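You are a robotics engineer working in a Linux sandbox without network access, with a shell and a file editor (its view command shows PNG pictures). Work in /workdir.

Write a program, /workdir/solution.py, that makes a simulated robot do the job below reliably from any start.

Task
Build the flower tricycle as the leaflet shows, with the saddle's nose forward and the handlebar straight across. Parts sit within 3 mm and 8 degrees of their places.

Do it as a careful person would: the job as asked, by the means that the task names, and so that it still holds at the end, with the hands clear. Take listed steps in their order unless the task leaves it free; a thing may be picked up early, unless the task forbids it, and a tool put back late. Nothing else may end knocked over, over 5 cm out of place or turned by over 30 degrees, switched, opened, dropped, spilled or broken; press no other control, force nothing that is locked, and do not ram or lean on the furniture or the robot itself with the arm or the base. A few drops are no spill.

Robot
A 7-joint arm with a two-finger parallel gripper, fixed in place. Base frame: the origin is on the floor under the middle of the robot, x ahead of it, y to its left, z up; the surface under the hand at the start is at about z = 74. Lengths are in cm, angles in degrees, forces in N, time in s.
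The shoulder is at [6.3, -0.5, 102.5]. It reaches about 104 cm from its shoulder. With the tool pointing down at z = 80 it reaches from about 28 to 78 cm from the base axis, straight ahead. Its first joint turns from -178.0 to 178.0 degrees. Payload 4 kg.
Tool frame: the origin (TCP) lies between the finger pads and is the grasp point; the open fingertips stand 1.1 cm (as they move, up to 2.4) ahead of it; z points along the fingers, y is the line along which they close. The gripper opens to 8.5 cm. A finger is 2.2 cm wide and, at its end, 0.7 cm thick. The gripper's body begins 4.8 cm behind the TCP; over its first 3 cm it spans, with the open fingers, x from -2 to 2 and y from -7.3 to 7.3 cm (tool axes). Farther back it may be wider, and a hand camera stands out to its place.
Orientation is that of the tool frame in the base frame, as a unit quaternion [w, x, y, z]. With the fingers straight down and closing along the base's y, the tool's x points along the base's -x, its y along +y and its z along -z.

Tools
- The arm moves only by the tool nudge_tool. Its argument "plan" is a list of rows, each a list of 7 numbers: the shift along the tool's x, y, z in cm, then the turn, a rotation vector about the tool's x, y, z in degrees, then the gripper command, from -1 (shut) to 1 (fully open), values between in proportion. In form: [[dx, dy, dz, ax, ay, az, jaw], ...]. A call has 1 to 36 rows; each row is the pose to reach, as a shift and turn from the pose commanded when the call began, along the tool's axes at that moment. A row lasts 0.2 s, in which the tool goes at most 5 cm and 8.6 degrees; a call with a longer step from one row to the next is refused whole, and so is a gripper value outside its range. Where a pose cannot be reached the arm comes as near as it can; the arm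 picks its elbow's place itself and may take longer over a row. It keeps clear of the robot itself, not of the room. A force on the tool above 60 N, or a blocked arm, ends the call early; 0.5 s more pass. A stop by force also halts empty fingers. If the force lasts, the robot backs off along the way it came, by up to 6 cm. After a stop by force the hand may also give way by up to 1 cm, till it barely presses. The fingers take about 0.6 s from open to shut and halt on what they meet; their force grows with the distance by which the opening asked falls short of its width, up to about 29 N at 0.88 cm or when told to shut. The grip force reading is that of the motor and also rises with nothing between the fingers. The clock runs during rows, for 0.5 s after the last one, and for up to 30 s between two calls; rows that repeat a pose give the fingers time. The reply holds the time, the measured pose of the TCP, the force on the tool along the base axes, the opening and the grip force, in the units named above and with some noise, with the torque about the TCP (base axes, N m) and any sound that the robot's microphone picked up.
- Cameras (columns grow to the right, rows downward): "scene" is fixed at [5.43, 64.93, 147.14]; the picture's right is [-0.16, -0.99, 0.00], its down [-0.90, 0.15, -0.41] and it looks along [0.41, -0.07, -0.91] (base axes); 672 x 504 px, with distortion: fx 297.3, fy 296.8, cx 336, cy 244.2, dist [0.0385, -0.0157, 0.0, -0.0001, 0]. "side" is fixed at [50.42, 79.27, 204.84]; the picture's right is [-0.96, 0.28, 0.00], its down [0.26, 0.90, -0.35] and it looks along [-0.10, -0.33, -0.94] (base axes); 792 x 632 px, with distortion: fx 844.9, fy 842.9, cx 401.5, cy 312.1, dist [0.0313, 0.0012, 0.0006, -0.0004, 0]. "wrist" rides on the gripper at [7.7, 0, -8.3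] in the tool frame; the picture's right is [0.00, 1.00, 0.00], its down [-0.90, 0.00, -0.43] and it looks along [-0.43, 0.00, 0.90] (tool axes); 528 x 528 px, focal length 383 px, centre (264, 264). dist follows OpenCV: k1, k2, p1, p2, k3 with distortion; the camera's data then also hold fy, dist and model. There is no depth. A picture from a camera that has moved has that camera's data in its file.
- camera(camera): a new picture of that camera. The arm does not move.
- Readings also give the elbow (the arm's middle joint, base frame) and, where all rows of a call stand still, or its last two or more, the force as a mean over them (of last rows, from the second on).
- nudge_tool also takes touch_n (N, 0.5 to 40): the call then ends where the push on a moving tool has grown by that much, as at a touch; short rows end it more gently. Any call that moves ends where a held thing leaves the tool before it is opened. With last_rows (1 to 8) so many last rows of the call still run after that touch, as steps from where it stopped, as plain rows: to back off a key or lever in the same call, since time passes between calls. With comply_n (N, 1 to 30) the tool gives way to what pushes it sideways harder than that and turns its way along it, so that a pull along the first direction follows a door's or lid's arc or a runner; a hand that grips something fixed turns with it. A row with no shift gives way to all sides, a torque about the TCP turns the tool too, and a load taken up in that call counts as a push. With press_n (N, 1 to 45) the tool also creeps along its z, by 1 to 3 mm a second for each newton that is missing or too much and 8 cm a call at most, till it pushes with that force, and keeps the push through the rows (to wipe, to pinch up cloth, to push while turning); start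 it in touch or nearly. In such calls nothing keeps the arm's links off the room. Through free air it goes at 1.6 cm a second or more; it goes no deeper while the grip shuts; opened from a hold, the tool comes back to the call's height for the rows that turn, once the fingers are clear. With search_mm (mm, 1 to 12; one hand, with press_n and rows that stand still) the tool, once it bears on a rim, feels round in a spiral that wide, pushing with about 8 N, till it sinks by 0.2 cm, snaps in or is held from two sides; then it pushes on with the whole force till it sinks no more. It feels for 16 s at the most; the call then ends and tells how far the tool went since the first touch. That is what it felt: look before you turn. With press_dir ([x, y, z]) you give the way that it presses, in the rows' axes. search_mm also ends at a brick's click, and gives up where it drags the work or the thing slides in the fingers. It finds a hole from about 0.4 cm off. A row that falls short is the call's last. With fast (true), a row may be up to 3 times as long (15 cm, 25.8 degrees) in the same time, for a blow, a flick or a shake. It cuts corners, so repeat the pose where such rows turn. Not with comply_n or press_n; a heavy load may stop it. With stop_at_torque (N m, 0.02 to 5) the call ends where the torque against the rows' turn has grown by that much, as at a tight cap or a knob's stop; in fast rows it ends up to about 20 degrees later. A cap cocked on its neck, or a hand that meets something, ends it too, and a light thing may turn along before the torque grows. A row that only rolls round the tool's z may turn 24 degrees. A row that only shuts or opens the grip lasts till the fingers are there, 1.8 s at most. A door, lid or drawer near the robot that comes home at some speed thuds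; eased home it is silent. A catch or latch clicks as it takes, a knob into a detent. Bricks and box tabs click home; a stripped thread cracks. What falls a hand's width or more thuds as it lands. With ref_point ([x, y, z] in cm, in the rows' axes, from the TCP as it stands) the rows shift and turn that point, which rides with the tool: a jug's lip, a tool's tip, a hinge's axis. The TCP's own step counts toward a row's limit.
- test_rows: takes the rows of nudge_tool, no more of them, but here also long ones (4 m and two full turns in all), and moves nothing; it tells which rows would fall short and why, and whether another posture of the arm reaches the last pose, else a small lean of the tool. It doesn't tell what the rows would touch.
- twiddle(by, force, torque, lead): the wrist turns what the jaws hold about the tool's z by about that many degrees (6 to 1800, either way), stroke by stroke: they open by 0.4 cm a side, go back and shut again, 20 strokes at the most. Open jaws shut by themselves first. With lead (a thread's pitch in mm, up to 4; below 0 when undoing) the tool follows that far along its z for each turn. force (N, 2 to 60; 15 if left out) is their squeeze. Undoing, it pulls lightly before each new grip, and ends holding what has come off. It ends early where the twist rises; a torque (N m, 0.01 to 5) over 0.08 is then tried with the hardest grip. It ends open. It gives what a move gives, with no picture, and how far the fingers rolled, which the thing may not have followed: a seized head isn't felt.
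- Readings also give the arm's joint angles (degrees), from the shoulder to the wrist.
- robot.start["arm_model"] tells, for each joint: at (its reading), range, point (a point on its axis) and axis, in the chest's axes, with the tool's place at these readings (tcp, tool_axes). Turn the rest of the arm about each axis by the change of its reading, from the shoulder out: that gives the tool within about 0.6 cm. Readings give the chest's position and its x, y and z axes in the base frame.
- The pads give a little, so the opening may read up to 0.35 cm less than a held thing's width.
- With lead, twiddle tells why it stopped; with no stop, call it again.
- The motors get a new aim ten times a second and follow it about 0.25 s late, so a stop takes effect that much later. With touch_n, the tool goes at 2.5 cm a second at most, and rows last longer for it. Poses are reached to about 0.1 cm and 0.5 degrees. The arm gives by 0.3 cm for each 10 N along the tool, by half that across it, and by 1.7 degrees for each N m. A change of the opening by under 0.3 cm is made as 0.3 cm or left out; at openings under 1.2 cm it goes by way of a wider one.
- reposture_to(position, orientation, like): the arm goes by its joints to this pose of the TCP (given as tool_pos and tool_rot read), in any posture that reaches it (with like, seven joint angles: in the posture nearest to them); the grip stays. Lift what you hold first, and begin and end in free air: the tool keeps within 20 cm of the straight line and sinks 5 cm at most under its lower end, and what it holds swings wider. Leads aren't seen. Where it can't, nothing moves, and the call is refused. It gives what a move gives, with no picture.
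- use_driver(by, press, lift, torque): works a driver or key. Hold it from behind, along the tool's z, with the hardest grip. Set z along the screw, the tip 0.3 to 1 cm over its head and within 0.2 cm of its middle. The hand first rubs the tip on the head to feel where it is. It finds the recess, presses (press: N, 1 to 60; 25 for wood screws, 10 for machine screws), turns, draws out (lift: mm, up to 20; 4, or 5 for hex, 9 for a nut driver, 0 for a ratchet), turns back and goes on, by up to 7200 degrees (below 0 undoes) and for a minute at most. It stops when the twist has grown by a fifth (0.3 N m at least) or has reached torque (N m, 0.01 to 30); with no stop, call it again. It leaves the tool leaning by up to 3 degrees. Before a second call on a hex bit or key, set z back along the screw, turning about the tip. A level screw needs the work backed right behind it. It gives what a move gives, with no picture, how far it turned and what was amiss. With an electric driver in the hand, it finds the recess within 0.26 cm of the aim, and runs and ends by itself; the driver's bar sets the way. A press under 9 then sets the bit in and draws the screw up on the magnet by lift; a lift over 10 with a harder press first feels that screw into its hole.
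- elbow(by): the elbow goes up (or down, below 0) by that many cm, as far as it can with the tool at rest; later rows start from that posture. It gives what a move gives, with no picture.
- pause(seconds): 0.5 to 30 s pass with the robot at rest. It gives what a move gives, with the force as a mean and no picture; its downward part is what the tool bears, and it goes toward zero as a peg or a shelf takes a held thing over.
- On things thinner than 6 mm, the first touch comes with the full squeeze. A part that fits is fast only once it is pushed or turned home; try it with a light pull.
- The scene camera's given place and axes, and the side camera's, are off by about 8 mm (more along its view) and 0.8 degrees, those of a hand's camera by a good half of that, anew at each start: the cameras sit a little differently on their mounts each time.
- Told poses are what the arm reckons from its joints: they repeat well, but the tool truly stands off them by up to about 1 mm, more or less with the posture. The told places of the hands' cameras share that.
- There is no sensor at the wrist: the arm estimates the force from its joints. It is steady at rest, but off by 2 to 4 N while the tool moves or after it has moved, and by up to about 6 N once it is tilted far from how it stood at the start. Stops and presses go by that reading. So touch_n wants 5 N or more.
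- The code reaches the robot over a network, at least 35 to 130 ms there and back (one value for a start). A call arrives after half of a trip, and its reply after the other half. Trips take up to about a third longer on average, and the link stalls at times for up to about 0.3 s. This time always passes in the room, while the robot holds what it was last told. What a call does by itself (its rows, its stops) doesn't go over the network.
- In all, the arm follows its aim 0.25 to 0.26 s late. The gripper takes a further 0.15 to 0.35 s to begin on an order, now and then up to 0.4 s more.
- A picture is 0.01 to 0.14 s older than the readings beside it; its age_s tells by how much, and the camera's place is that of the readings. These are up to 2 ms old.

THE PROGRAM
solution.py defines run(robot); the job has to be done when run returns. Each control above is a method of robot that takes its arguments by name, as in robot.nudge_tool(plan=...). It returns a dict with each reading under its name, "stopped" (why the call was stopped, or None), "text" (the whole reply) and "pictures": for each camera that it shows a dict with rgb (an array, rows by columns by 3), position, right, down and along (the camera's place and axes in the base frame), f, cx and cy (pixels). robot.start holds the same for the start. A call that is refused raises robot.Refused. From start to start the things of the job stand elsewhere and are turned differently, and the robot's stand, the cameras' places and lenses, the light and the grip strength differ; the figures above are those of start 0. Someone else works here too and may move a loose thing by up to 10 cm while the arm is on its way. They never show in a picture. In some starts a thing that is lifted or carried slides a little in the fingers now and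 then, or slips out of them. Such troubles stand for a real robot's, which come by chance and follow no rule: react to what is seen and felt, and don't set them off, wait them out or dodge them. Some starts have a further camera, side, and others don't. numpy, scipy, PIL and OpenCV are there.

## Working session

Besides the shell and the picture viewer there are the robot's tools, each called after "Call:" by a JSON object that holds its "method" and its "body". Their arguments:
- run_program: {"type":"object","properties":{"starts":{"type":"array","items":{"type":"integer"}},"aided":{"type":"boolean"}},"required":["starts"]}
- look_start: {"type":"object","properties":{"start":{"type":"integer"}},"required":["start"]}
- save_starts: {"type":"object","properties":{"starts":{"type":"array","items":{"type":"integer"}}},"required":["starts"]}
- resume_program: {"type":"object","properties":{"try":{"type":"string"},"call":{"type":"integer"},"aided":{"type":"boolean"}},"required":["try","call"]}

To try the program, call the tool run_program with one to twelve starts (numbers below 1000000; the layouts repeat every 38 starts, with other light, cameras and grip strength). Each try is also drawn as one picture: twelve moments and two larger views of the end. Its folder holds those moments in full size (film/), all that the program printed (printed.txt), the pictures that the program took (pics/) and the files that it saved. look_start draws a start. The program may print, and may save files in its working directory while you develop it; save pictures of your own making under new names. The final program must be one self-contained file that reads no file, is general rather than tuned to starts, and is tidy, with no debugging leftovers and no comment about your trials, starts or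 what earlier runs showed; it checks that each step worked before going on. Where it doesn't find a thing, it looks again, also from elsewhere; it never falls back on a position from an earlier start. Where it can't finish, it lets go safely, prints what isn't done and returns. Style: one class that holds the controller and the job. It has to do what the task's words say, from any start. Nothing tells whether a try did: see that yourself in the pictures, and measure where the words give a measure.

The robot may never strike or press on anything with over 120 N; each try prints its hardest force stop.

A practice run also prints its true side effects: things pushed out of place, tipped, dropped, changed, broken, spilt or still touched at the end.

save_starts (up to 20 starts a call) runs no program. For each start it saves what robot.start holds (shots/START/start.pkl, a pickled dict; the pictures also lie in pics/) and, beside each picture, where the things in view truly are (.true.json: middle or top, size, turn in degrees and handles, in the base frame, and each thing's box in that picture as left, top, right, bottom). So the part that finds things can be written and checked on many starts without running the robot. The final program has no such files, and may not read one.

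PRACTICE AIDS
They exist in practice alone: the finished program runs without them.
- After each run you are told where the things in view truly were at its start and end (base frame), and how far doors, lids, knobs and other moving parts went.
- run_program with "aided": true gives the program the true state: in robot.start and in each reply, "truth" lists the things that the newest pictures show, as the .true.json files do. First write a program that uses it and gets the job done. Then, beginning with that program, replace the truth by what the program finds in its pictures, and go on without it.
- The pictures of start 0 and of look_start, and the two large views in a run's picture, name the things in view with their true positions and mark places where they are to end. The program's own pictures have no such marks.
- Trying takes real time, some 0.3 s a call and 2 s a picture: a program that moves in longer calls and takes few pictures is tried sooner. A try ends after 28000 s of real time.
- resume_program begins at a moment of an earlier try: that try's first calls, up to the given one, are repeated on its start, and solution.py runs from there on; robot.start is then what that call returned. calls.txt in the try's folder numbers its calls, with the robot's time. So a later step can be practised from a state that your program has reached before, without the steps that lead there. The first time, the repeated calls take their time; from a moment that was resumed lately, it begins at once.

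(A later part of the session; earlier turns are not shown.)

```bash
cd /workdir; sed -n 1,480p dev/job.py
```

```text
# ---------------------------------------------------------------- the job

OPEN, LET_GO = 8.5, 0.9  # the widest opening; how much the jaws open to let go
BITE, SOFT_BITE = 1.0, 0.6  # how far under a part's width the jaws are sent; paper and wicker bear less
DETOUR, AWKWARD = 2.0, 11.0  # costs: of taking a part anew; of a plan that calls for a look at other ways
SLACK = 0.11  # how much closer to things the hand may come once it is under way than it was planned to
SHOVE = 5.0  # how far a part that can't be gripped is pushed
HEADROOM = 19.0  # over the table: above the finished tricycle
CARRYING = 3.5  # how high a held part passes over what is under it
STOCK = {'leaflet': 1, 'frame': 1, 'block': 1, 'holder': 1, 'handlebar': 1, 'wheel': 3, 'rack': 1, 'axle': 1, 'rest': 1,
         'rose': 2, 'pin': 2, 'saddle': 1}
# How far a thing may be from where it is expected: three shifts and three turns.
RESTING, TUMBLED = (1, 1, 0.05, 0.7, 0.7, 15), (1, 1, 1, 12, 12, 15)
GRIPPED, SLIPPED = (0.06, 0.1, 0.06, 3, 2.5, 3), (0.35, 0.1, 0.35, 3, 10, 3)


class Stuck(Exception):
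    """A step can't be done in the way that it was tried."""


class Unavailable(Stuck):
    """A part is nowhere to be seen, or can't be got at."""


class TricycleBuilder:
    """Moves the arm, keeps a model of what is on the table, and builds the tricycle."""

    def __init__(self, robot):
        picture = robot.start['pictures']['wrist']
        self.robot, self.arm, self.kit, self.steps = robot, arm_of(robot.start), make_kit(), make_steps()
        self.parking = make_slot('head tube', None, HEAD, Z, -Z, 2.0)
        self.slots = [*self.steps, self.parking]
        self.note(robot.start)
        self.opening = OPEN
        self.mount = pose(CAMERA_PLACE, self.tool[:3, :3].T @ camera_pose(picture)[:3, :3])
        self.camera_offsets, self.correction = [], np.eye(4)
        self.table, self.table_outline = 74.0, None
        self.table_tone = np.median(table_tones(picture['rgb']), 0)
        self.things, self.held, self.tried, self.spurned = [], None, None, []
        self.stand = np.vstack([circle(60) * radius + Z * z for radius, z in STAND])

    # ------------------------------------------------------------ moving

    def note(self, reply, aim=None):
        """Takes over the readings. The hand scatters a little about the pose commanded, which rows count from."""
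        self.tool, self.joints = tool_of(reply), np.array(reply['joint angles'])
        self.width, self.squeeze = reply['width'], reply['grasp_force']
        arrived = aim is not None and not reply['stopped'] and (np.array(gap(aim, self.tool)) < (0.35, 1.5)).all()
        self.aim = between(aim, self.tool, 0.2) if arrived else self.tool
        return reply['stopped']

    def move(self, *stops, pace=3.5, settle=1, **options):
        """Goes through the poses on straight lines, at pace cm a row; tells why it was stopped, if it was."""
        path, last = [], self.aim
        for stop in stops:
            distance, swing = gap(last, stop)
            count = max(1, math.ceil(distance / pace), math.ceil(swing / 7))
            path += [between(last, stop, k / count) for k in range(1, count + 1)]
            last = stop
        path += [last] * settle
        for first in range(0, len(path), 36):
            steps = [inverse(self.aim) @ T for T in path[first:first + 36]]
            rows = [[*map(float, (*step[:3, 3], *turn_of(step))), 2 * self.opening / OPEN - 1] for step in steps]
            stopped = self.note(self.robot.nudge_tool(plan=rows, **options), None if 'press_n' in options else self.aim @ steps[-1])
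            if stopped:
                return stopped
        return None

    def glide(self, *stops, pace=3.5):
        """A move through free air, which has to arrive."""
        stopped = self.move(*stops, pace=pace)
        self.check_held()
        distance, swing = gap(self.tool, stops[-1])
        if distance > 0.6 or swing > 3:
            raise Stuck(f'the hand did not get where it was sent ({stopped})')

    def set_jaws(self, opening):
        self.opening = min(max(opening, 0), OPEN)
        self.move(self.aim, settle=2)

    def check_held(self):
        if self.held and self.width < self.opening + 0.2:
            part, self.held = self.held, None
            part.pose, part.lost, part.doubtful = self.tool @ part.grip, True, True
            raise Stuck(f'the {part.kind} left the fingers')

    def load_at(self, tool):
        """Points of what the hand holds."""
        return apply(tool @ self.held.grip, self.held.body.cloud[::3]) if self.held else np.zeros((0, 3))

    def raised(self, tool, hanging=0.0):
        """The pose, lifted till the hand and its load pass over everything but the leaflet."""
        lowest = min(height_of(tool, OPEN - SPARE), height_of(tool, 0.0) - hanging, self.load_at(tool)[:, 2].min(initial=np.inf))
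        return self.in_reach(shifted(tool, Z * max(0, self.table + HEADROOM - lowest)))

    def in_reach(self, tool, spare=1.5):
        """The pose, moved on its level as far as the arm needs to hold it."""
        wrist = tool[:3, 3] - self.arm.hand * tool[:3, 2] - self.arm.shoulder
        near, far = np.sqrt(np.maximum(np.square([29, self.arm.upper + self.arm.fore - spare]) - wrist[2] ** 2, 0))
        out = math.hypot(*wrist[:2])
        return shifted(tool, unit(wrist * [1, 1, 0]) * np.clip(np.clip(out, near, far) - out, -7, 7))

    def obstacles(self, *spared):
        clouds = [apply(t.pose, t.body.cloud) for t in self.things
                  if not (t.lost or t is self.held or any(t is other for other in spared))]
        return np.vstack([self.stand, *clouds])

    def is_clear(self, poses, margin, cloud):
        """Whether the hand and its load keep this far from the table and the cloud at each of the poses."""
        boxes, tree = hand_boxes(*[min(self.width, OPEN)] * 2), cKDTree(cloud)
        for T in poses:
            load = self.load_at(T)
            if (min(apply(T, corners_of(boxes))[:, 2].min(), load[:, 2].min(initial=np.inf)) < self.table + margin
                    or room_for(boxes, T, cloud).min() < margin
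                    or tree.query(load, distance_upper_bound=margin + 0.2)[0].min(initial=np.inf) < np.inf):
                return False
        return True

    def lines_clear(self, stops, margin):
        poses = [between(A, B, share) for A, B in zip(stops, stops[1:])
                 for share in np.linspace(0, 1, 2 + int(gap(A, B)[0] / 1.5))]
        return self.is_clear(poses, margin, self.obstacles())

    def swing_clear(self, first, last, cloud):
        """Whether the joints can turn evenly from one posture to the other."""
        shares = np.linspace(0, 1, 3 + int(np.abs(last - first).max() / 5))
        poses = [tool_at(self.arm, first + share * (last - first))[0] for share in shares]
        places = np.array([T[:3, 3] for T in poses])
        bulge = np.linalg.norm(places - places[0] - shares[:, None] * (places[-1] - places[0]), axis=1).max()
        sag = min(places[0, 2], places[-1, 2]) - places[:, 2].min()
        return bulge < 16 and sag < 3.5 and self.is_clear(poses[1:-1], 1.5, cloud)

    def swing_to(self, target, joints):
        x, y, z, w = Rotation.from_matrix(target[:3, :3]).as_quat().tolist()
        reply = self.robot.reposture_to(position=target[:3, 3].tolist(), orientation=[w, x, y, z], like=joints.tolist())
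        stopped = self.note(reply, target)
        self.check_held()
        if gap(self.tool, target)[0] > 1.5:
            raise Stuck(f'the arm stopped on its way ({stopped})')

    def rise(self):
        above = self.raised(self.aim)
        if above[2, 3] > self.tool[2, 3] + 0.5:
            self.move(above, settle=0)
            self.check_held()

    def travel(self, target, joints=None):
        """Takes the hand by the joints to a pose high over the table, by way of higher postures where needed."""
        if joints is None:
            posture = best_posture(self.arm, [target])
            if posture is None:
                raise Stuck('a pose is out of reach')
            joints = posture[1][0]
        self.rise()
        cloud = self.obstacles()
        for route in range(5):
            now = self.joints
            if gap(self.tool, target)[0] < 0.3 and np.abs(now - joints).max() < 5:
                return
            middle = (now + joints) / 2
            folded = [np.array([q[0], 15, q[2] / 2, 75, q[4] / 2, 75, q[6]]) for q in (now, middle, joints)]
            stops = [[], [middle], [middle - [0, 12, 0, 0, 0, 0, 0]], folded[1:2], folded][route]
            if route < 4 and not all(self.swing_clear(a, b, cloud) for a, b in zip([now, *stops], [*stops, joints])):
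                continue
            try:
                for stop in stops:
                    self.swing_to(tool_at(self.arm, stop)[0], stop)
                self.swing_to(target, joints)
                return
            except self.robot.Refused:
                continue
        raise Stuck('the arm found no way to a pose')

    def low_way(self, target, joints):
        """The straight way to a pose, or to over it, no higher than the things under it call for; or None."""
        change, relief = joints - self.joints, relief_of(self.obstacles(), self.table)
        if joints[5] * self.joints[5] < 0 or abs(change[4]) > 100 or any(thing.lost for thing in self.things):
            return None
        hand, path, heights = points_in(hand_boxes(self.held.width, self.held.width)), [], []
        for share in np.linspace(0, 1, 3 + int(max(gap(self.tool, target)[0] / 1.5, np.abs(change).max() / 5))):
            T = pose(between(self.tool, target, share)[:3, 3], tool_at(self.arm, self.joints + share * change)[0][:3, :3])
            points = np.vstack([apply(T, hand) - 2 * Z, self.load_at(T) - CARRYING * Z])
            lift = (relief[cells_of(points)] - points[:, 2]).max()
            path.append(T)
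            heights.append(T[2, 3] + (lift if 0 < share < 1 else max(lift, 0)))
        ramps = 1.8 * np.maximum(np.abs(np.arange(len(path)) - np.arange(len(path))[:, None]) - 1, 0)
        path = [shifted(T, Z * (height - T[2, 3])) for T, height in zip(path, (heights - ramps).max(1))]
        if max(heights) > self.table + HEADROOM + 14 or any(gap(T, self.in_reach(T, 0.7))[0] > 0.1 for T in path):
            return None
        return path

    # ------------------------------------------------------------ looking

    def snapshot(self):
        picture = self.robot.camera(camera='wrist')['pictures']['wrist']
        if not self.things:
            self.camera_offsets.append(picture['position'] - apply(self.tool, CAMERA_PLACE))
        return picture, self.width

    def view_from(self, picture, width):
        view = view_of(picture, self.table_tone)
        view.told = shifted(view.camera, -np.mean(self.camera_offsets, 0))
        view.camera, view.tool = view.told @ self.correction, view.told @ inverse(self.mount)
        fingers = finger_shape(min(width, OPEN))
        view.blockers, view.free = [(fingers, view.tool)], cover(view, [(fingers, view.tool)])
        around = [(body, inverse(view.tool) @ T) for body, T in view.blockers + self.others(None)]
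        view.in_hand = altered(view, camera=self.mount @ self.correction, blockers=around)
        if self.held:
            view.blockers = view.blockers + [(self.held.body, view.tool @ self.held.grip)]
            view.free = cover(view, view.blockers)
        return view

    def look(self):
        view = self.view_from(*self.snapshot())
        self.tool = view.tool
        return view

    def look_at(self, point, distance, yaw=0, lean=8, slant=0):
        """Brings the camera over a point, looking outward by lean and toward the hand's side by slant."""
        outward = unit(point * [1, 1, 0])
        sight = unit(outward * math.tan(math.radians(lean)) - turn(Z * yaw) @ outward * math.tan(math.radians(slant)) - Z)
        camera = pose(point - distance * sight, axes_from(sight, turn(Z * (yaw - 90)) @ outward) @ turn(-6 * X))
        self.travel(self.raised(camera @ inverse(self.mount)))

    def sweep(self, radius, lean, shift=0):
        """Takes pictures from high up, turning to both sides till the table ends."""
        first, shots = bearing(self.tool[:3, 3]) + shift, []
        for sense in (1, -1):
            for k in range(int(sense < 0), 4):
                try:
                    self.look_at(heading(first + sense * 27 * k) * radius + Z * self.table, 56, lean=lean)
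                except Stuck:
                    break
                shots.append(self.snapshot())
                if len(table_tones(shots[-1][0]['rgb'][:, ::sense][:, :110])) < 400:
                    break
        return shots

    def measure_table(self, views):
        points = []
        for view in views:
            mask = cv2.morphologyEx(np.uint8(view.colours['table'] > 200), cv2.MORPH_OPEN, np.ones((21, 21)))
            points += [on_level(view, pixel, self.table)[:2]
                       for contour in cv2.findContours(mask, cv2.RETR_EXTERNAL, cv2.CHAIN_APPROX_SIMPLE)[0]
                       if cv2.contourArea(contour) > 4000 for pixel in cv2.convexHull(contour)[:, 0]]
        self.table_outline = cv2.convexHull(np.float32(points))

    def inside_table(self, point):
        return cv2.pointPolygonTest(self.table_outline, (float(point[0]), float(point[1])), True)

    def others(self, thing):
        return [(t.body, t.pose) for t in self.things if not (t is thing or t is self.held or t.lost)]

    def all_of(self, kind):
        return [thing for thing in self.things if thing.kind == kind]

    @property
    def frame(self):
        return self.all_of('frame')[0]

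    def floors_at(self, point):
        """The heights of the level tops that a part near this point may lie on."""
        tops = [(t, height) for kind, height in (('block', BLOCK_TOP), ('frame', BOARD)) for t in self.all_of(kind)]
        return [self.table] + [self.table + height for t, height in tops
                               if (np.abs(apply(inverse(t.pose), point)[:2]) < t.body.corners[:, :2].max(0)).all()]

    def judge(self, body, T, views, spread, others, reaches=(4, 3, 2)):
        """Fits a pose to the views, and rates it by its edges and colours: from 0 to 1, and by how much it explains."""
        found = fit(body, T, views, spread, reaches, others)
        found.share, found.colour = likeness(body, found.pose, views[-1], others)
        found.quality = found.colour * found.agreement * min(1, 0.2 + 1.2 * found.share)
        found.weight = evidence(body, found.pose, views, np.zeros((1, 3)))[0] * (0.3 + found.agreement)
        return found

    def seeds_of(self, thing, view):
        """The pixels at which the view has about enough of the thing's key colours that no known thing accounts for."""
        body, seeds = thing.body, []
        lookalikes = [(altered(b, pieces=[p for p in b.pieces if p.colour != 'walnut']), T) for b, T in self.others(thing)
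                      if 'print' in b.keys or set(body.keys) & {p.colour for p in b.pieces}]
        for patch in patches_of(view, body.keys, view.free * cover(view, lookalikes), self.scale_of(view)):
            far = np.linalg.norm(on_level(view, patch.mean(0), self.table) - view.camera[:3, 3])
            size = len(patch) * (far / view.focal) ** 2 / body.key_area
            seeds += [pixel for count in range(1, STOCK[thing.kind] + 1) if 0.25 + 0.7 * (count - 1) < size / count < 5
                      for pixel in middles_of(patch, count)]
        return seeds

    def scale_of(self, view):
        return view.focal / (view.camera[2, 3] - self.table)

    def search(self, thing, view, more_views=(), fallen=False):
        """The poses in which the view shows something like this thing, best first; more views tell the height.

        A fallen part may lie in none of its usual rests."""
        body, others, found = thing.body, self.others(thing), []
        reach = int(np.clip(body.radius * self.scale_of(view) / 12, 3, 9))
        reaches = reach, (reach + 2) // 2, 2
        for pixel in self.seeds_of(thing, view):
            place = on_level(view, pixel, self.table + 1.5)
            if self.inside_table(place) < (-25 if thing.kind == 'leaflet' else -3):
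                continue
            views = [v for v in more_views if v is not view and inside(v, pixels_of(v, place), 0)][-2:] + [view]
            floors = self.floors_at(place) if body.is_part else [self.table]
            rivals = [(self.judge(body, T, views, RESTING, others, reaches), 1.08 if rest is body.rests[0] else 1)
                      for T, rest in match(body, floors, view, pixel, views, 6 if thing.kind == 'leaflet' else 2)]
            if fallen and len(views) > 1 and all(rival.quality < 0.6 for rival, _ in rivals):
                rivals += [(self.judge(body, T, views, TUMBLED, others, reaches), 0.9)
                           for T in match_tumbled(body, self.table, pixel, views)]
            found += [max(rivals, key=lambda r: r[0].weight * r[1])[0]] if rivals else []
        places = [apply(T, b.middle) for b, T in others if b is body]
        found = [f for f in found if f.quality > 0.22 and (not body.is_part or self.inside_table(f.pose[:3, 3]) > 0.5)
                 and all(np.linalg.norm(apply(f.pose, body.middle) - p) > 0.6 * body.radius for p in places)]
        return sorted(found, key=lambda f: -f.quality)

    def set_pose(self, thing, T):
        """Notes where a thing is; what is mounted on it goes along."""
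        for slot in self.slots if thing.kind == 'frame' else ():
            if slot.part and slot.part is not self.held:
                slot.part.pose = T @ inverse(thing.pose) @ slot.part.pose
        thing.pose, thing.lost = T, False

    def find_lost(self, views, kinds=STOCK, fallen=False):
        """Looks in the views for each thing whose place isn't known."""
        for kind in kinds:
            lost = [thing for thing in self.all_of(kind) if thing.lost]
            found = [f for view in views if lost for f in self.search(lost[0], view, views, fallen and lost[0].body.is_part)]
            found.sort(key=lambda f: -f.quality)
            for thing in lost:
                if found:
                    self.set_pose(thing, found[0].pose)
                    place = apply(thing.pose, thing.body.middle)
                    found = [f for f in found
                             if np.linalg.norm(apply(f.pose, thing.body.middle) - place) > 0.8 * thing.body.radius]

    def slot_of(self, thing):
        return next((slot for slot in self.slots if slot.part is thing), None)

    def keep_track(self, view, *spared):
        """Checks that the loose things in view are still in their places, and finds those that were moved."""
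        for thing in self.things:
            if thing.lost or thing is self.held or self.slot_of(thing) or any(thing is other for other in spared):
                continue
            others = self.others(thing)
            if likeness(thing.body, thing.pose, view, others)[0] < (0.25 if thing.kind == 'frame' else 0.6):
                continue
            here = self.judge(thing.body, thing.pose, [view], RESTING, others)
            if here.colour * here.agreement < 0.4:
                found = self.search(thing, view)
                if found and found[0].quality > here.quality + 0.1:
                    self.set_pose(thing, nearest_alike(thing.body, found[0].pose, thing.pose))
                elif here.colour < 0.25:
                    thing.lost = True
        self.find_lost([view])

    def calibrate(self):
        """Measures how the camera truly sits, from the frame seen from three sides and from the fingers."""
        frame, sightings, strips = self.frame, [], []
        for yaw, opening in ((0, 6.0), (-70, 4.5), (70, 3.2), (-35, 4.5), (35, 4.5), (0, 4.5)):
            try:
                self.look_at(apply(frame.pose, frame.body.middle), 33, yaw, lean=-5)
            except Stuck:
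                continue
            self.set_jaws(opening)
            view = self.look()
            strips += find_strips(view.in_hand, opening)
            found = self.search(frame, view)
            if not found:
                continue
            seen = fit(frame.body, found[0].pose, [view], (2, 2, 2, 2, 2, 2), (8, 5, 3, 2, 2))
            if seen.agreement > 0.5:
                self.set_pose(frame, seen.pose)
                sightings.append((view, seen))
            if len(sightings) >= 3 and strips and self.solve_mount(frame, sightings[-3:], strips):
                return
        raise Stuck('the camera could not be checked on the frame')

    def solve_mount(self, frame, sightings, strips):
        """Finds the camera's correction and the frame's pose, and so the table's height, that explain all views."""
        def unpack(x):
            return pose(x[:3], x[3:6]), pose(x[6:9], Z * x[9])

        def misfits(x):
            correction, T = unpack(x)
            rows = [x[:6] / 0.7, [(x[8] - self.table) / 0.3]]
            rows += [(apply(self.mount @ correction, seen) - known) / 0.04 for seen, known in strips]
            for view, seen in sightings:
                off = difference(frame.body, view.camera @ inverse(view.told @ correction) @ T, seen.pose)
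                rows.append(np.linalg.solve(np.linalg.cholesky(seen.covariance + np.eye(6) * 0.025 ** 2), off))
            return np.concatenate(rows)

        solved = least_squares(misfits, [0] * 6 + [*frame.pose[:3, 3], bearing(frame.pose[:3, 0])])
        if solved.cost > 25:
            return False
        self.correction, frame.pose = unpack(solved.x)
        self.table = frame.pose[2, 3]
        return True

    def survey(self):
        """Finds the table and everything on it, and checks the camera."""
        shots = self.sweep(66, 16)
        self.table_tone = np.median(np.concatenate([table_tones(picture['rgb']) for picture, _ in shots]), 0)
        self.things = [SimpleNamespace(kind=kind, body=self.kit[kind], pose=None, lost=True, doubtful=False)
                       for kind, count in STOCK.items() for _ in range(count)]
        views = [self.view_from(*shot) for shot in shots]
        self.measure_table(views)
        self.find_lost(views, ['leaflet', 'frame'])
        self.recover(['leaflet', 'frame'])
        self.calibrate()
        self.all_of('leaflet')[0].lost = True
        self.find_lost([self.view_from(*shot) for shot in shots])
        self.recover()

    def recover(self, kinds=STOCK):
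        """Looks again for what is missing: where it was last, then all over the table from other places."""
        def missing():
            return [thing for thing in self.things if thing.lost and thing.kind in kinds]
        if missing() and not self.held:
            self.set_jaws(OPEN)
        for thing in missing():
            if thing.lost and thing.pose is not None:
                place = thing.pose[:3, 3] * [1, 1, 0]
                self.look_at(place + Z * self.table, 45, lean=max(8, np.linalg.norm(place) - 58))
                self.keep_track(self.look())
            if thing.lost and thing.doubtful:
                self.examine(thing)
        for radius, lean, shift, fallen in ((76, 22, 13, False), (50, 8, -7, True), (66, 16, 0, True)):
            if missing():
                self.find_lost([self.view_from(*shot) for shot in self.sweep(radius, lean, shift)], kinds, fallen)

    def settled(self, body, T):
        """The pose in the nearest rest, if it is about one."""
        for rest in body.rests:
            for floor in self.floors_at(T[:3, 3]):
                up = T[:3, :3] @ rest.up
                if body.round and abs(rest.up[2]) < 0.99:
                    up = T[:3, :3] @ [*np.hypot(*rest.up[:2]) * unit(T[2, :2]), rest.up[2]]
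                level = turned(body, T, unit(np.cross(up, Z)) * angle(up, Z))
                drop = level[2, 3] - floor - rest.pose[2, 3]
                if angle(up, Z) < 6 and abs(drop) < 0.3:
                    return shifted(level, -drop * Z)
        return None

    def in_the_open(self, part):
        """Whether the part is too far from all other things to lie or lean on them."""
        own = apply(part.pose, part.body.cloud)[:, :2]
        return cKDTree(self.obstacles(part)[:, :2]).query(own[::3])[0].min() > 2

    def locate(self, thing, views, focus=None):
        """Measures a loose thing in the newest view, helped by the older ones that agree with it."""
        body, others = thing.body, self.others(thing)
        start = self.settled(body, thing.pose)
        found = self.judge(body, thing.pose if start is None else start, views[-1:], RESTING, others, (8, 5, 3, 2, 2))
        if found.share < 0.03:
            return
        if body.is_part or found.colour * found.agreement < 0.4:
            rivals = [f for f in self.search(thing, views[-1], views) if gap(f.pose, thing.pose)[0] < 14]
            rival = max(rivals, key=lambda f: f.quality - gap(f.pose, thing.pose)[0] / 50, default=found)
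            found = rival if rival.quality > found.quality + 0.03 else found
        if found.colour * found.agreement < 0.2:
            thing.lost = True
            raise Stuck(f'the {thing.kind} is not where it was')
        start = self.settled(body, found.pose)
        fits = [fit(body, found.pose, views[k:], RESTING, (4, 3, 2, 2), others, focus, start) for k in range(len(views))]
        if body.is_part and len(views) > 1 and not (start is not None and self.in_the_open(thing)):
            free = fit(body, found.pose, views, TUMBLED, (6, 4, 3, 2, 2), others)
            if free.agreement > 1.35 * fits[0].agreement and self.settled(body, free.pose) is None:
                fits[0] = free
        self.set_pose(thing, nearest_alike(body, best_agreeing(body, fits, views[-1], others).pose, thing.pose))

    def locate_mounted(self, slot, views):
        """Measures a part in its slot, in which it can slide and spin; tells whether any view shows it there."""
        part, others = slot.part, self.others(slot.part)
        way, axis = self.frame.pose[:3, :3] @ slot.way, part.pose[:3, 2]
        spread = np.diag(np.square([0.08] * 3 + [3] * 3))
        spread[:3, :3] += np.outer(way, way) * 0.5 ** 2
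        spread[3:, 3:] += np.outer(axis, axis) * 8 ** 2
        seat = self.nearest_seat(slot, part.pose)
        expected = shifted(seat, way * min(0, (part.pose - seat)[:3, 3] @ way))
        fits = [fit(part.body, T, views, spread, (8, 5, 3, 2, 2), others, expected=expected) for T in (expected, part.pose)]
```

```bash
cd /workdir; sed -n 480,790p dev/job.py
```

```text
        fits = [fit(part.body, T, views, spread, (8, 5, 3, 2, 2), others, expected=expected) for T in (expected, part.pose)]
        found = max(fits, key=lambda f: f.agreement)
        sights = [likeness(part.body, found.pose, view, others) for view in views]
        if found.agreement < 0.2 or not any(share > 0.1 and colour > 0.25 for share, colour in sights):
            return False
        part.pose = found.pose
        return True

    def inspect(self, slots, views=()):
        """Measures the frame and these slots' parts, looking from more sides while one of them isn't seen."""
        views, unseen = list(views), slots
        for yaw in [None] * bool(views) + [-60, 60, 0, 150]:
            if yaw is not None:
                try:
                    self.look_at(apply(self.frame.pose, np.mean([s.seat[:3, 3] for s in unseen], 0)), 30, yaw, lean=-5)
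                except Stuck:
                    continue
                views.append(self.look())
            self.locate(self.frame, views)
            if len(slots) == 1 or len(views) > 1:
                unseen = [slot for slot in unseen if not self.locate_mounted(slot, views)]
            if not unseen:
                return
        for slot in unseen:
            print(f'The {slot.name} is not in its place')
            slot.part.lost, slot.part.doubtful, slot.part = True, True, None

    def examine(self, part):
        """Looks closely and from three sides for a part that may lie any way, and at what lies round it."""
        views, place = [], apply(part.pose, part.body.middle) * [1, 1, 0] + Z * (self.table + 2)
        part.lost = True
        for yaw in (-80, 0, 80):
            with contextlib.suppress(Stuck):
                self.look_at(place, 30, yaw, lean=max(0, np.linalg.norm(place[:2]) - 60), slant=18)
                self.set_jaws(OPEN)
                views.append(self.look())
                self.keep_track(views[-1])
                if (not part.lost and self.in_the_open(part)
                        and self.judge(part.body, part.pose, views[-1:], RESTING, self.others(part)).quality > 0.5):
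                    break
                part.lost = True
        self.find_lost(views, [part.kind], fallen=True)
        part.doubtful = part.lost

    def sits_right(self, slot):
        if not slot.part:
            return False
        seat, way = self.nearest_seat(slot, slot.part.pose), self.frame.pose[:3, :3] @ slot.way
        off, twist = (slot.part.pose - seat)[:3, 3], turn_of(inverse(seat) @ slot.part.pose)
        return (np.linalg.norm(np.cross(off, way)) < 0.27 and abs(off @ way) < (0.5 if slot.upright else 0.25)
                and np.linalg.norm(twist[:2]) < 10 and abs(twist[2]) < 5.5)

    def measure_grip(self, views):
        """Measures how the held part sits in the fingers; it may have slid or turned between the pads."""
        part = self.held
        body, seen = part.body, [view.in_hand for view in views]
        if body.soft:
            body = squeezed(body, part.grip[1, :3], min(1, self.width / part.width))
        firm = fit(body, part.grip, seen[-1:], GRIPPED, (5, 3, 2, 2), expected=part.first_grip)
        slides, fall = lattice(10, Z, X) * body.radius / 14, np.r_[self.tool[2, :3] * [1, 0, 1], 0, 0, 0]
        slid = shifted(part.grip, slides[evidence(body, part.grip, seen[-1:], slides).argmax()])
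        spread = np.diag(np.square(SLIPPED)) + np.outer(fall, fall) * body.radius
        loose = max([fit(body, T, seen[-1:], spread, (8, 5, 3, 2, 2), expected=part.grip)
                     for T in (part.grip, slid, climb(body, slid, seen[-1:], body.radius / 20, 10, (Z, X))[1])],
                    key=lambda f: f.support * f.agreement)
        if loose.support > (1.06 if part.kind == 'wheel' else 1.15) * firm.support + 3 and loose.agreement > firm.agreement:
            part.first_grip, firm = loose.pose, loose
        part.grip = best_agreeing(body, [fit(body, firm.pose, seen[k:], GRIPPED, (3, 2, 2), expected=part.first_grip)
                                         for k in range(len(seen))], seen[-1]).pose

    # ------------------------------------------------------------ planning

    def lookout(self, tool, point, hanging=0.0):
        """The pose, raised, and turned about the closing axis till the camera has the point well in view."""
        for _ in range(2):
            _, down, along = apply(inverse(self.raised(tool, hanging) @ self.mount), point)
            off = math.degrees(math.atan2(down, along))
            tool = tool @ pose(rotation=Y * (np.clip(off, -15, 12) - off))
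        return self.raised(tool, hanging)

    def way_to_grasp(self, tool):
        """The poses on the way to a grasp: high up and to one side, close by, and there."""
        side = -4 if tool[:3, 1] @ tool[:3, 3] > 0 else 4
        return [self.lookout(tool @ pose((0, side, -4)), tool[:3, 3]), tool @ pose((0, 0, -5)), tool]

    def way_to_seat(self, tool, target):
        """The poses on the way to a seat: high up, close by, at its mouth, and home."""
        mouth = shifted(tool, -target.way * (target.stroke + 0.35))
        before = self.in_reach(shifted(mouth, 3 * Z - 2 * target.way), 0.7)
        return [self.lookout(before, tool[:3, 3] - 2 * Z, 4), before, mouth, tool]

    def crowding_at_grasp(self, body, T, grasp, width, cloud, slack=0.0):
        wide, tool = min(width + SPARE, OPEN), T @ grasp
        if (room_for(swept(hand_boxes(wide, wide), -5 * Z), grasp, body.cloud).min() < 0.2
                or room_for(hand_boxes(width + 0.3, wide), grasp, body.cloud).min() < 0.03):
            return np.inf
        high, near, _ = self.way_to_grasp(tool)
        return crowding(cloud, [(swept(hand_boxes(width, wide), -5 * Z), tool),
                                *[(hand_boxes(width, width), shifted(tool, Z * lift)) for lift in (3, 8, 15)],
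                                *[(hand_boxes(wide, OPEN), between(near, high, share)) for share in (0.5, 1)]], slack)

    def crowding_at_seat(self, tool, width, target, cloud, slack):
        cost = crowding(cloud, [(swept(hand_boxes(width, min(width + LET_GO, OPEN)), -5 * Z), tool)], slack)
        if cost == np.inf:
            return cost
        high, before, mouth, _ = self.way_to_seat(tool, target)
        places = [(tool + mouth) / 2, mouth, (mouth + before) / 2, *[between(before, high, k / 3) for k in range(4)]]
        mounted = [(s.part.body, s.part.pose) for s in self.steps if s.part and s is not target.slot]
        sight = SimpleNamespace(camera=mouth @ self.mount, blockers=mounted)
        unseen = not unblocked(sight, target.goals[:1, :3, 3] - 0.35 * target.way, [], 0)[0]
        return max(cost, crowding(cloud, [(hand_boxes(width, width), T) for T in places], slack)) + 2 * unseen

    def posture_cost(self, stops):
        posture = best_posture(self.arm, stops)
        spurned = sum(distance < 4 and swing < 25 for distance, swing in (gap(stops[-1], T) for T in self.spurned))
        return np.inf if posture is None else posture[0] + 5 * spurned

    def plan(self, part, target, limit, lying=None):
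        """The cheapest grasp and goal with which the part gets to the target, or None if all cost over the limit.

        With lying, the plan is for the part as it would be at that pose."""
        body, cloud, held = part.body, self.obstacles(part), part is self.held and lying is None
        T = levelled(body, part.pose if lying is None else lying)
        known, best = {}, None

        def once(memory, key, compute, *arguments):
            if key not in memory:
                memory[key] = compute(*arguments)
            return memory[key]

        def picking(grasp, width):
            yield once(known, key_of(grasp[:3, :3]), lambda: self.posture_cost(self.way_to_grasp(T @ grasp)))
            yield self.crowding_at_grasp(body, T, grasp, width, cloud)

        def placing(tool, width):
            yield once(known, (width, key_of(tool)), self.crowding_at_seat, tool, width, target, cloud, SLACK * held)
            yield once(target.known, key_of(tool[:3, :3]), lambda: self.posture_cost(self.way_to_seat(tool, target)))

        pinches = body.is_part and not target.slot
        beside_wheel = target.slot and target.slot.kind == 'pin'
        for cost, grasp, width in [(0, inverse(part.grip), part.width)] if held else grasps_of(body, T, self.table, pinches):
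            if cost > limit:
                break
            tools = target.goals @ grasp
            tilts = target.costs + tilt_cost(tools, width, self.table) * (4 if beside_wheel else 1)
            if target.slot and part.kind == 'rose':
                tilts += blindness(grasp, target.stroke)
            if not held:
                tilts += carrying_cost(T @ grasp, tools)
                cost = add_up(cost, picking(grasp, width), limit - tilts.min())
            for k in tilts.argsort():
                total = add_up(cost + tilts[k], placing(tools[k], width), limit)
                if total < limit:
                    best = SimpleNamespace(cost=total, part=part, lying=T, grasp=grasp, width=width, target=target,
                                           goal=target.goals[k])
                    limit = total - 0.1
        return best

    def seat_of(self, slot):
        """The target for a slot's part, where the frame now is."""
        parks = slot is self.parking
        goals = self.frame.pose @ slot.seat @ np.array(SPINS if parks else self.kit[slot.kind].alike)
        return SimpleNamespace(slot=slot, goals=goals, costs=DETOUR * parks, way=self.frame.pose[:3, :3] @ slot.way,
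                               stroke=slot.stroke, known={})

    def nearest_seat(self, slot, T):
        """Of the poses in which a part sits right in the slot, the one turned least from T."""
        seat = self.frame.pose @ slot.seat
        if slot is self.parking:
            return pose(seat[:3, 3], axes_from(seat[:3, 2], T[:3, 0]))
        return nearest_alike(self.kit[slot.kind], seat, T)

    def routes_to(self, slot):
        """Where a slot's part may go: to its seat, or into the empty head tube, to be taken anew from above."""
        parks = slot.kind in ('pin', 'saddle') and not self.parking.part
        return [self.seat_of(goal) for goal in [self.parking] * parks + [slot]]

    def best_plan(self, parts, targets, limit, lying=None):
        best = None
        for target, part in itertools.product(targets, parts):
            best = self.plan(part, target, best.cost if best else limit, lying) or best
        return best

    def free_spot(self, part):
        """A place on the bare table, in easy reach, with room round it."""
        taken = cKDTree(self.obstacles(part)[:, :2])
        spots = [heading(way) * radius + Z * self.table for radius in range(44, 69, 4) for way in range(-90, 180, 4)]
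        return max(spots, key=lambda p: min(taken.query(p[:2])[0], 2 * self.inside_table(p) - 14, 12)
                   - 0.15 * abs(np.linalg.norm(p[:2]) - 54) - 0.02 * np.linalg.norm(p - self.tool[:3, 3]))

    def aside_of(self, part):
        """The target for putting a part down so that it can be taken better for its slot."""
        slot = next(step for step in self.steps if step.kind == part.kind and not step.part)
        spot, routes, body, goals, costs = self.free_spot(part), self.routes_to(slot), part.body, [], []
        for rest in body.rests:
            for yaw in range(0, 360, 60) if rest.handy else ():
                T = pose(spot, Z * (bearing(spot) + yaw)) @ rest.pose
                onward = self.best_plan([part], routes, AWKWARD, T)
                goals += [T @ same for same in body.alike]
                costs += [0.6 * onward.cost if onward else 2 * AWKWARD] * len(body.alike)
        return SimpleNamespace(slot=None, goals=np.array(goals), costs=DETOUR + np.array(costs), way=-Z, stroke=0.3, known={})

    def loose_parts(self, kind):
        return [part for part in self.all_of(kind) if not part.lost and not any(step.part is part for step in self.steps)]

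    def choose(self, slot):
        """The best plan for a slot's part: straight to its seat, or first to where it can be taken better; or None."""
        def begun(part):
            return part is self.held or not self.held and (part is self.parking.part or part is self.tried)

        best, loose = None, self.loose_parts(slot.kind)
        for parts in list(filter(begun, loose)), [] if self.held else list(itertools.filterfalse(begun, loose)):
            if best is None and not (self.held and self.held.misses > 1):
                best = self.best_plan(parts, self.routes_to(slot), 25.0)
            for part in parts if best is None or best.cost > AWKWARD else ():
                best = self.plan(part, self.aside_of(part), best.cost if best else 50.0) or best
            if best:
                break
        return best

    def plan_shove(self, part):
        """Where the shut fingers come down and where they end, to push a part out of a tight spot; or None."""
        own, cloud, boxes = apply(part.pose, part.body.cloud), self.obstacles(part), swept(hand_boxes(0, 0), -5 * Z)
        middle, floor, best = own.mean(0), max(own[:, 2].min(), self.table), (np.inf, None)
        around = cKDTree(cloud[cloud[:, 2] > floor + 0.3])
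        for way, yaw, tilt, side in itertools.product(range(0, 360, 15), range(0, 360, 90), (0, -30, 30), (0, -0.7, 0.7)):
            push, tool = heading(way), pose(rotation=axes_from(-Z, heading(way + yaw)) @ turn(Y * tilt))
            place = middle + side * heading(way + 90) - fingertip(0) * tool[:3, 2]
            tool = shifted(tool, [*place[:2], floor + 0.25 - height_of(tool, 0)])
            back = next(by for by in itertools.count(1, 0.25) if room_for(boxes, shifted(tool, -by * push), own).min() > 0.3)
            first, last = shifted(tool, -back * push), shifted(tool, (SHOVE - back) * push)
            cost = 3 * abs(side) + crowding(cloud, [(boxes, between(first, last, share)) for share in np.linspace(0, 1, 5)])
            end = middle + SHOVE * push
            if cost < np.inf and self.inside_table(end) > min(8, self.inside_table(middle)):
                room = 2 * min(around.query(own[::4] + SHOVE * push)[0].min(), 4) + min(around.query(end + 6 * Z)[0], 8)
                cost += self.posture_cost(self.way_to_grasp(first)) + 0.2 * abs(np.linalg.norm(end[:2]) - 54) - room
                best = (cost, (first, last)) if cost < best[0] else best
        return best[1]

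    def nearer_places(self, frame):
        """If a seat lies at the end of the arm's reach, the free places nearer by to which the frame can slide."""
        mouths = np.array([apply(frame.pose, slot.seat[:3, 3] - slot.way * (slot.stroke + 0.35))
                           for slot in self.steps if slot.kind == 'wheel' and not slot.part] or [frame.pose[:3, 3]])
        wrists = mouths + Z * (self.arm.hand + 3.3) - self.arm.shoulder
        farthest = max(wrists, key=np.linalg.norm)
        if np.linalg.norm(farthest) < self.arm.upper + self.arm.fore - 1.5:
            return None
        around = cKDTree(self.obstacles(frame, *[slot.part for slot in self.slots]))
        goals, costs = [], []
        for length, way in itertools.product((4.4, 3.0, 1.8), range(-45, 46, 15)):
            shift = -length * heading(bearing(farthest) + way)
            room = min(around.query(apply(frame.pose, frame.body.cloud) + shift * share)[0].min() for share in (0.5, 1))
            goals.append(shifted(frame.pose, shift))
            costs.append(2 * (4.4 + shift @ unit(farthest)) + 15 * max(0, 1 - room))
        return SimpleNamespace(slot=None, goals=np.array(goals), costs=np.array(costs), way=-Z, stroke=0, known={})

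    # ------------------------------------------------------------ handling

    def come_to(self, stops):
        """Takes the hand to the first of the poses, in a posture in which it can go on to the others."""
        posture = best_posture(self.arm, stops)
        try:
            if posture is None:
                raise Stuck('a pose is out of reach')
            self.travel(stops[0], posture[1][0])
        except Stuck:
            self.spurned.append(stops[-1])
            raise

    def carry_to(self, stops):
        """Brings the held part near its seat: slowly and low where it can, else by the joints and high up."""
        posture = best_posture(self.arm, stops)
        path = posture and self.low_way(stops[1], posture[1][1])
        if path:
            self.move(*path, pace=1.8)
            self.check_held()
            if (np.array(gap(self.tool, path[-1])) < (0.6, 3)).all():
                return
        self.come_to(stops)

    def close_in(self, plan):
        """Brings the open fingers round the part, picture by picture."""
        part, grasp, width, views = plan.part, plan.grasp, plan.width, []
        part.pose = plan.lying
        self.come_to(self.way_to_grasp(part.pose @ grasp))
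        if self.width < OPEN - 0.5:
            self.set_jaws(OPEN)
        for near in (False, True):
            if near:
                self.opening = min(width + SPARE, OPEN)
                self.glide(self.way_to_grasp(part.pose @ grasp)[1])
            views.append(self.look())
            self.keep_track(views[-1], part)
            earlier = part.pose
            if not (self.slot_of(part) and self.locate_mounted(self.slot_of(part), views)):
                self.unmount(part)
                self.locate(part, views)
            rolled = (part.pose - earlier)[:3, 3] * [1, 1, 0]
            if near and part.kind == 'pin' and 0.25 < np.linalg.norm(rolled) < 1.5 and self.in_the_open(part):
                part.pose = shifted(part.pose, 1.2 * rolled)
            distance, swing = gap(part.pose, plan.lying)
            if (distance > 3 + 2 * near or swing > 20 or height_of(part.pose @ grasp, width) < self.table
                    or self.crowding_at_grasp(part.body, part.pose, grasp, width, self.obstacles(part), SLACK) == np.inf):
                raise Stuck(f'the {part.kind} lies otherwise than planned for')
        _, near, tool = self.way_to_grasp(part.pose @ grasp)
        if gap(self.tool, near)[0] > 0.3:
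            self.glide(near)
        if self.move(tool, pace=0.5, touch_n=9) and gap(self.tool, tool)[0] > 0.3:
            self.spurned.append(tool)
            self.move(near)
            raise Stuck(f'the fingers met something on their way to the {part.kind}')
```

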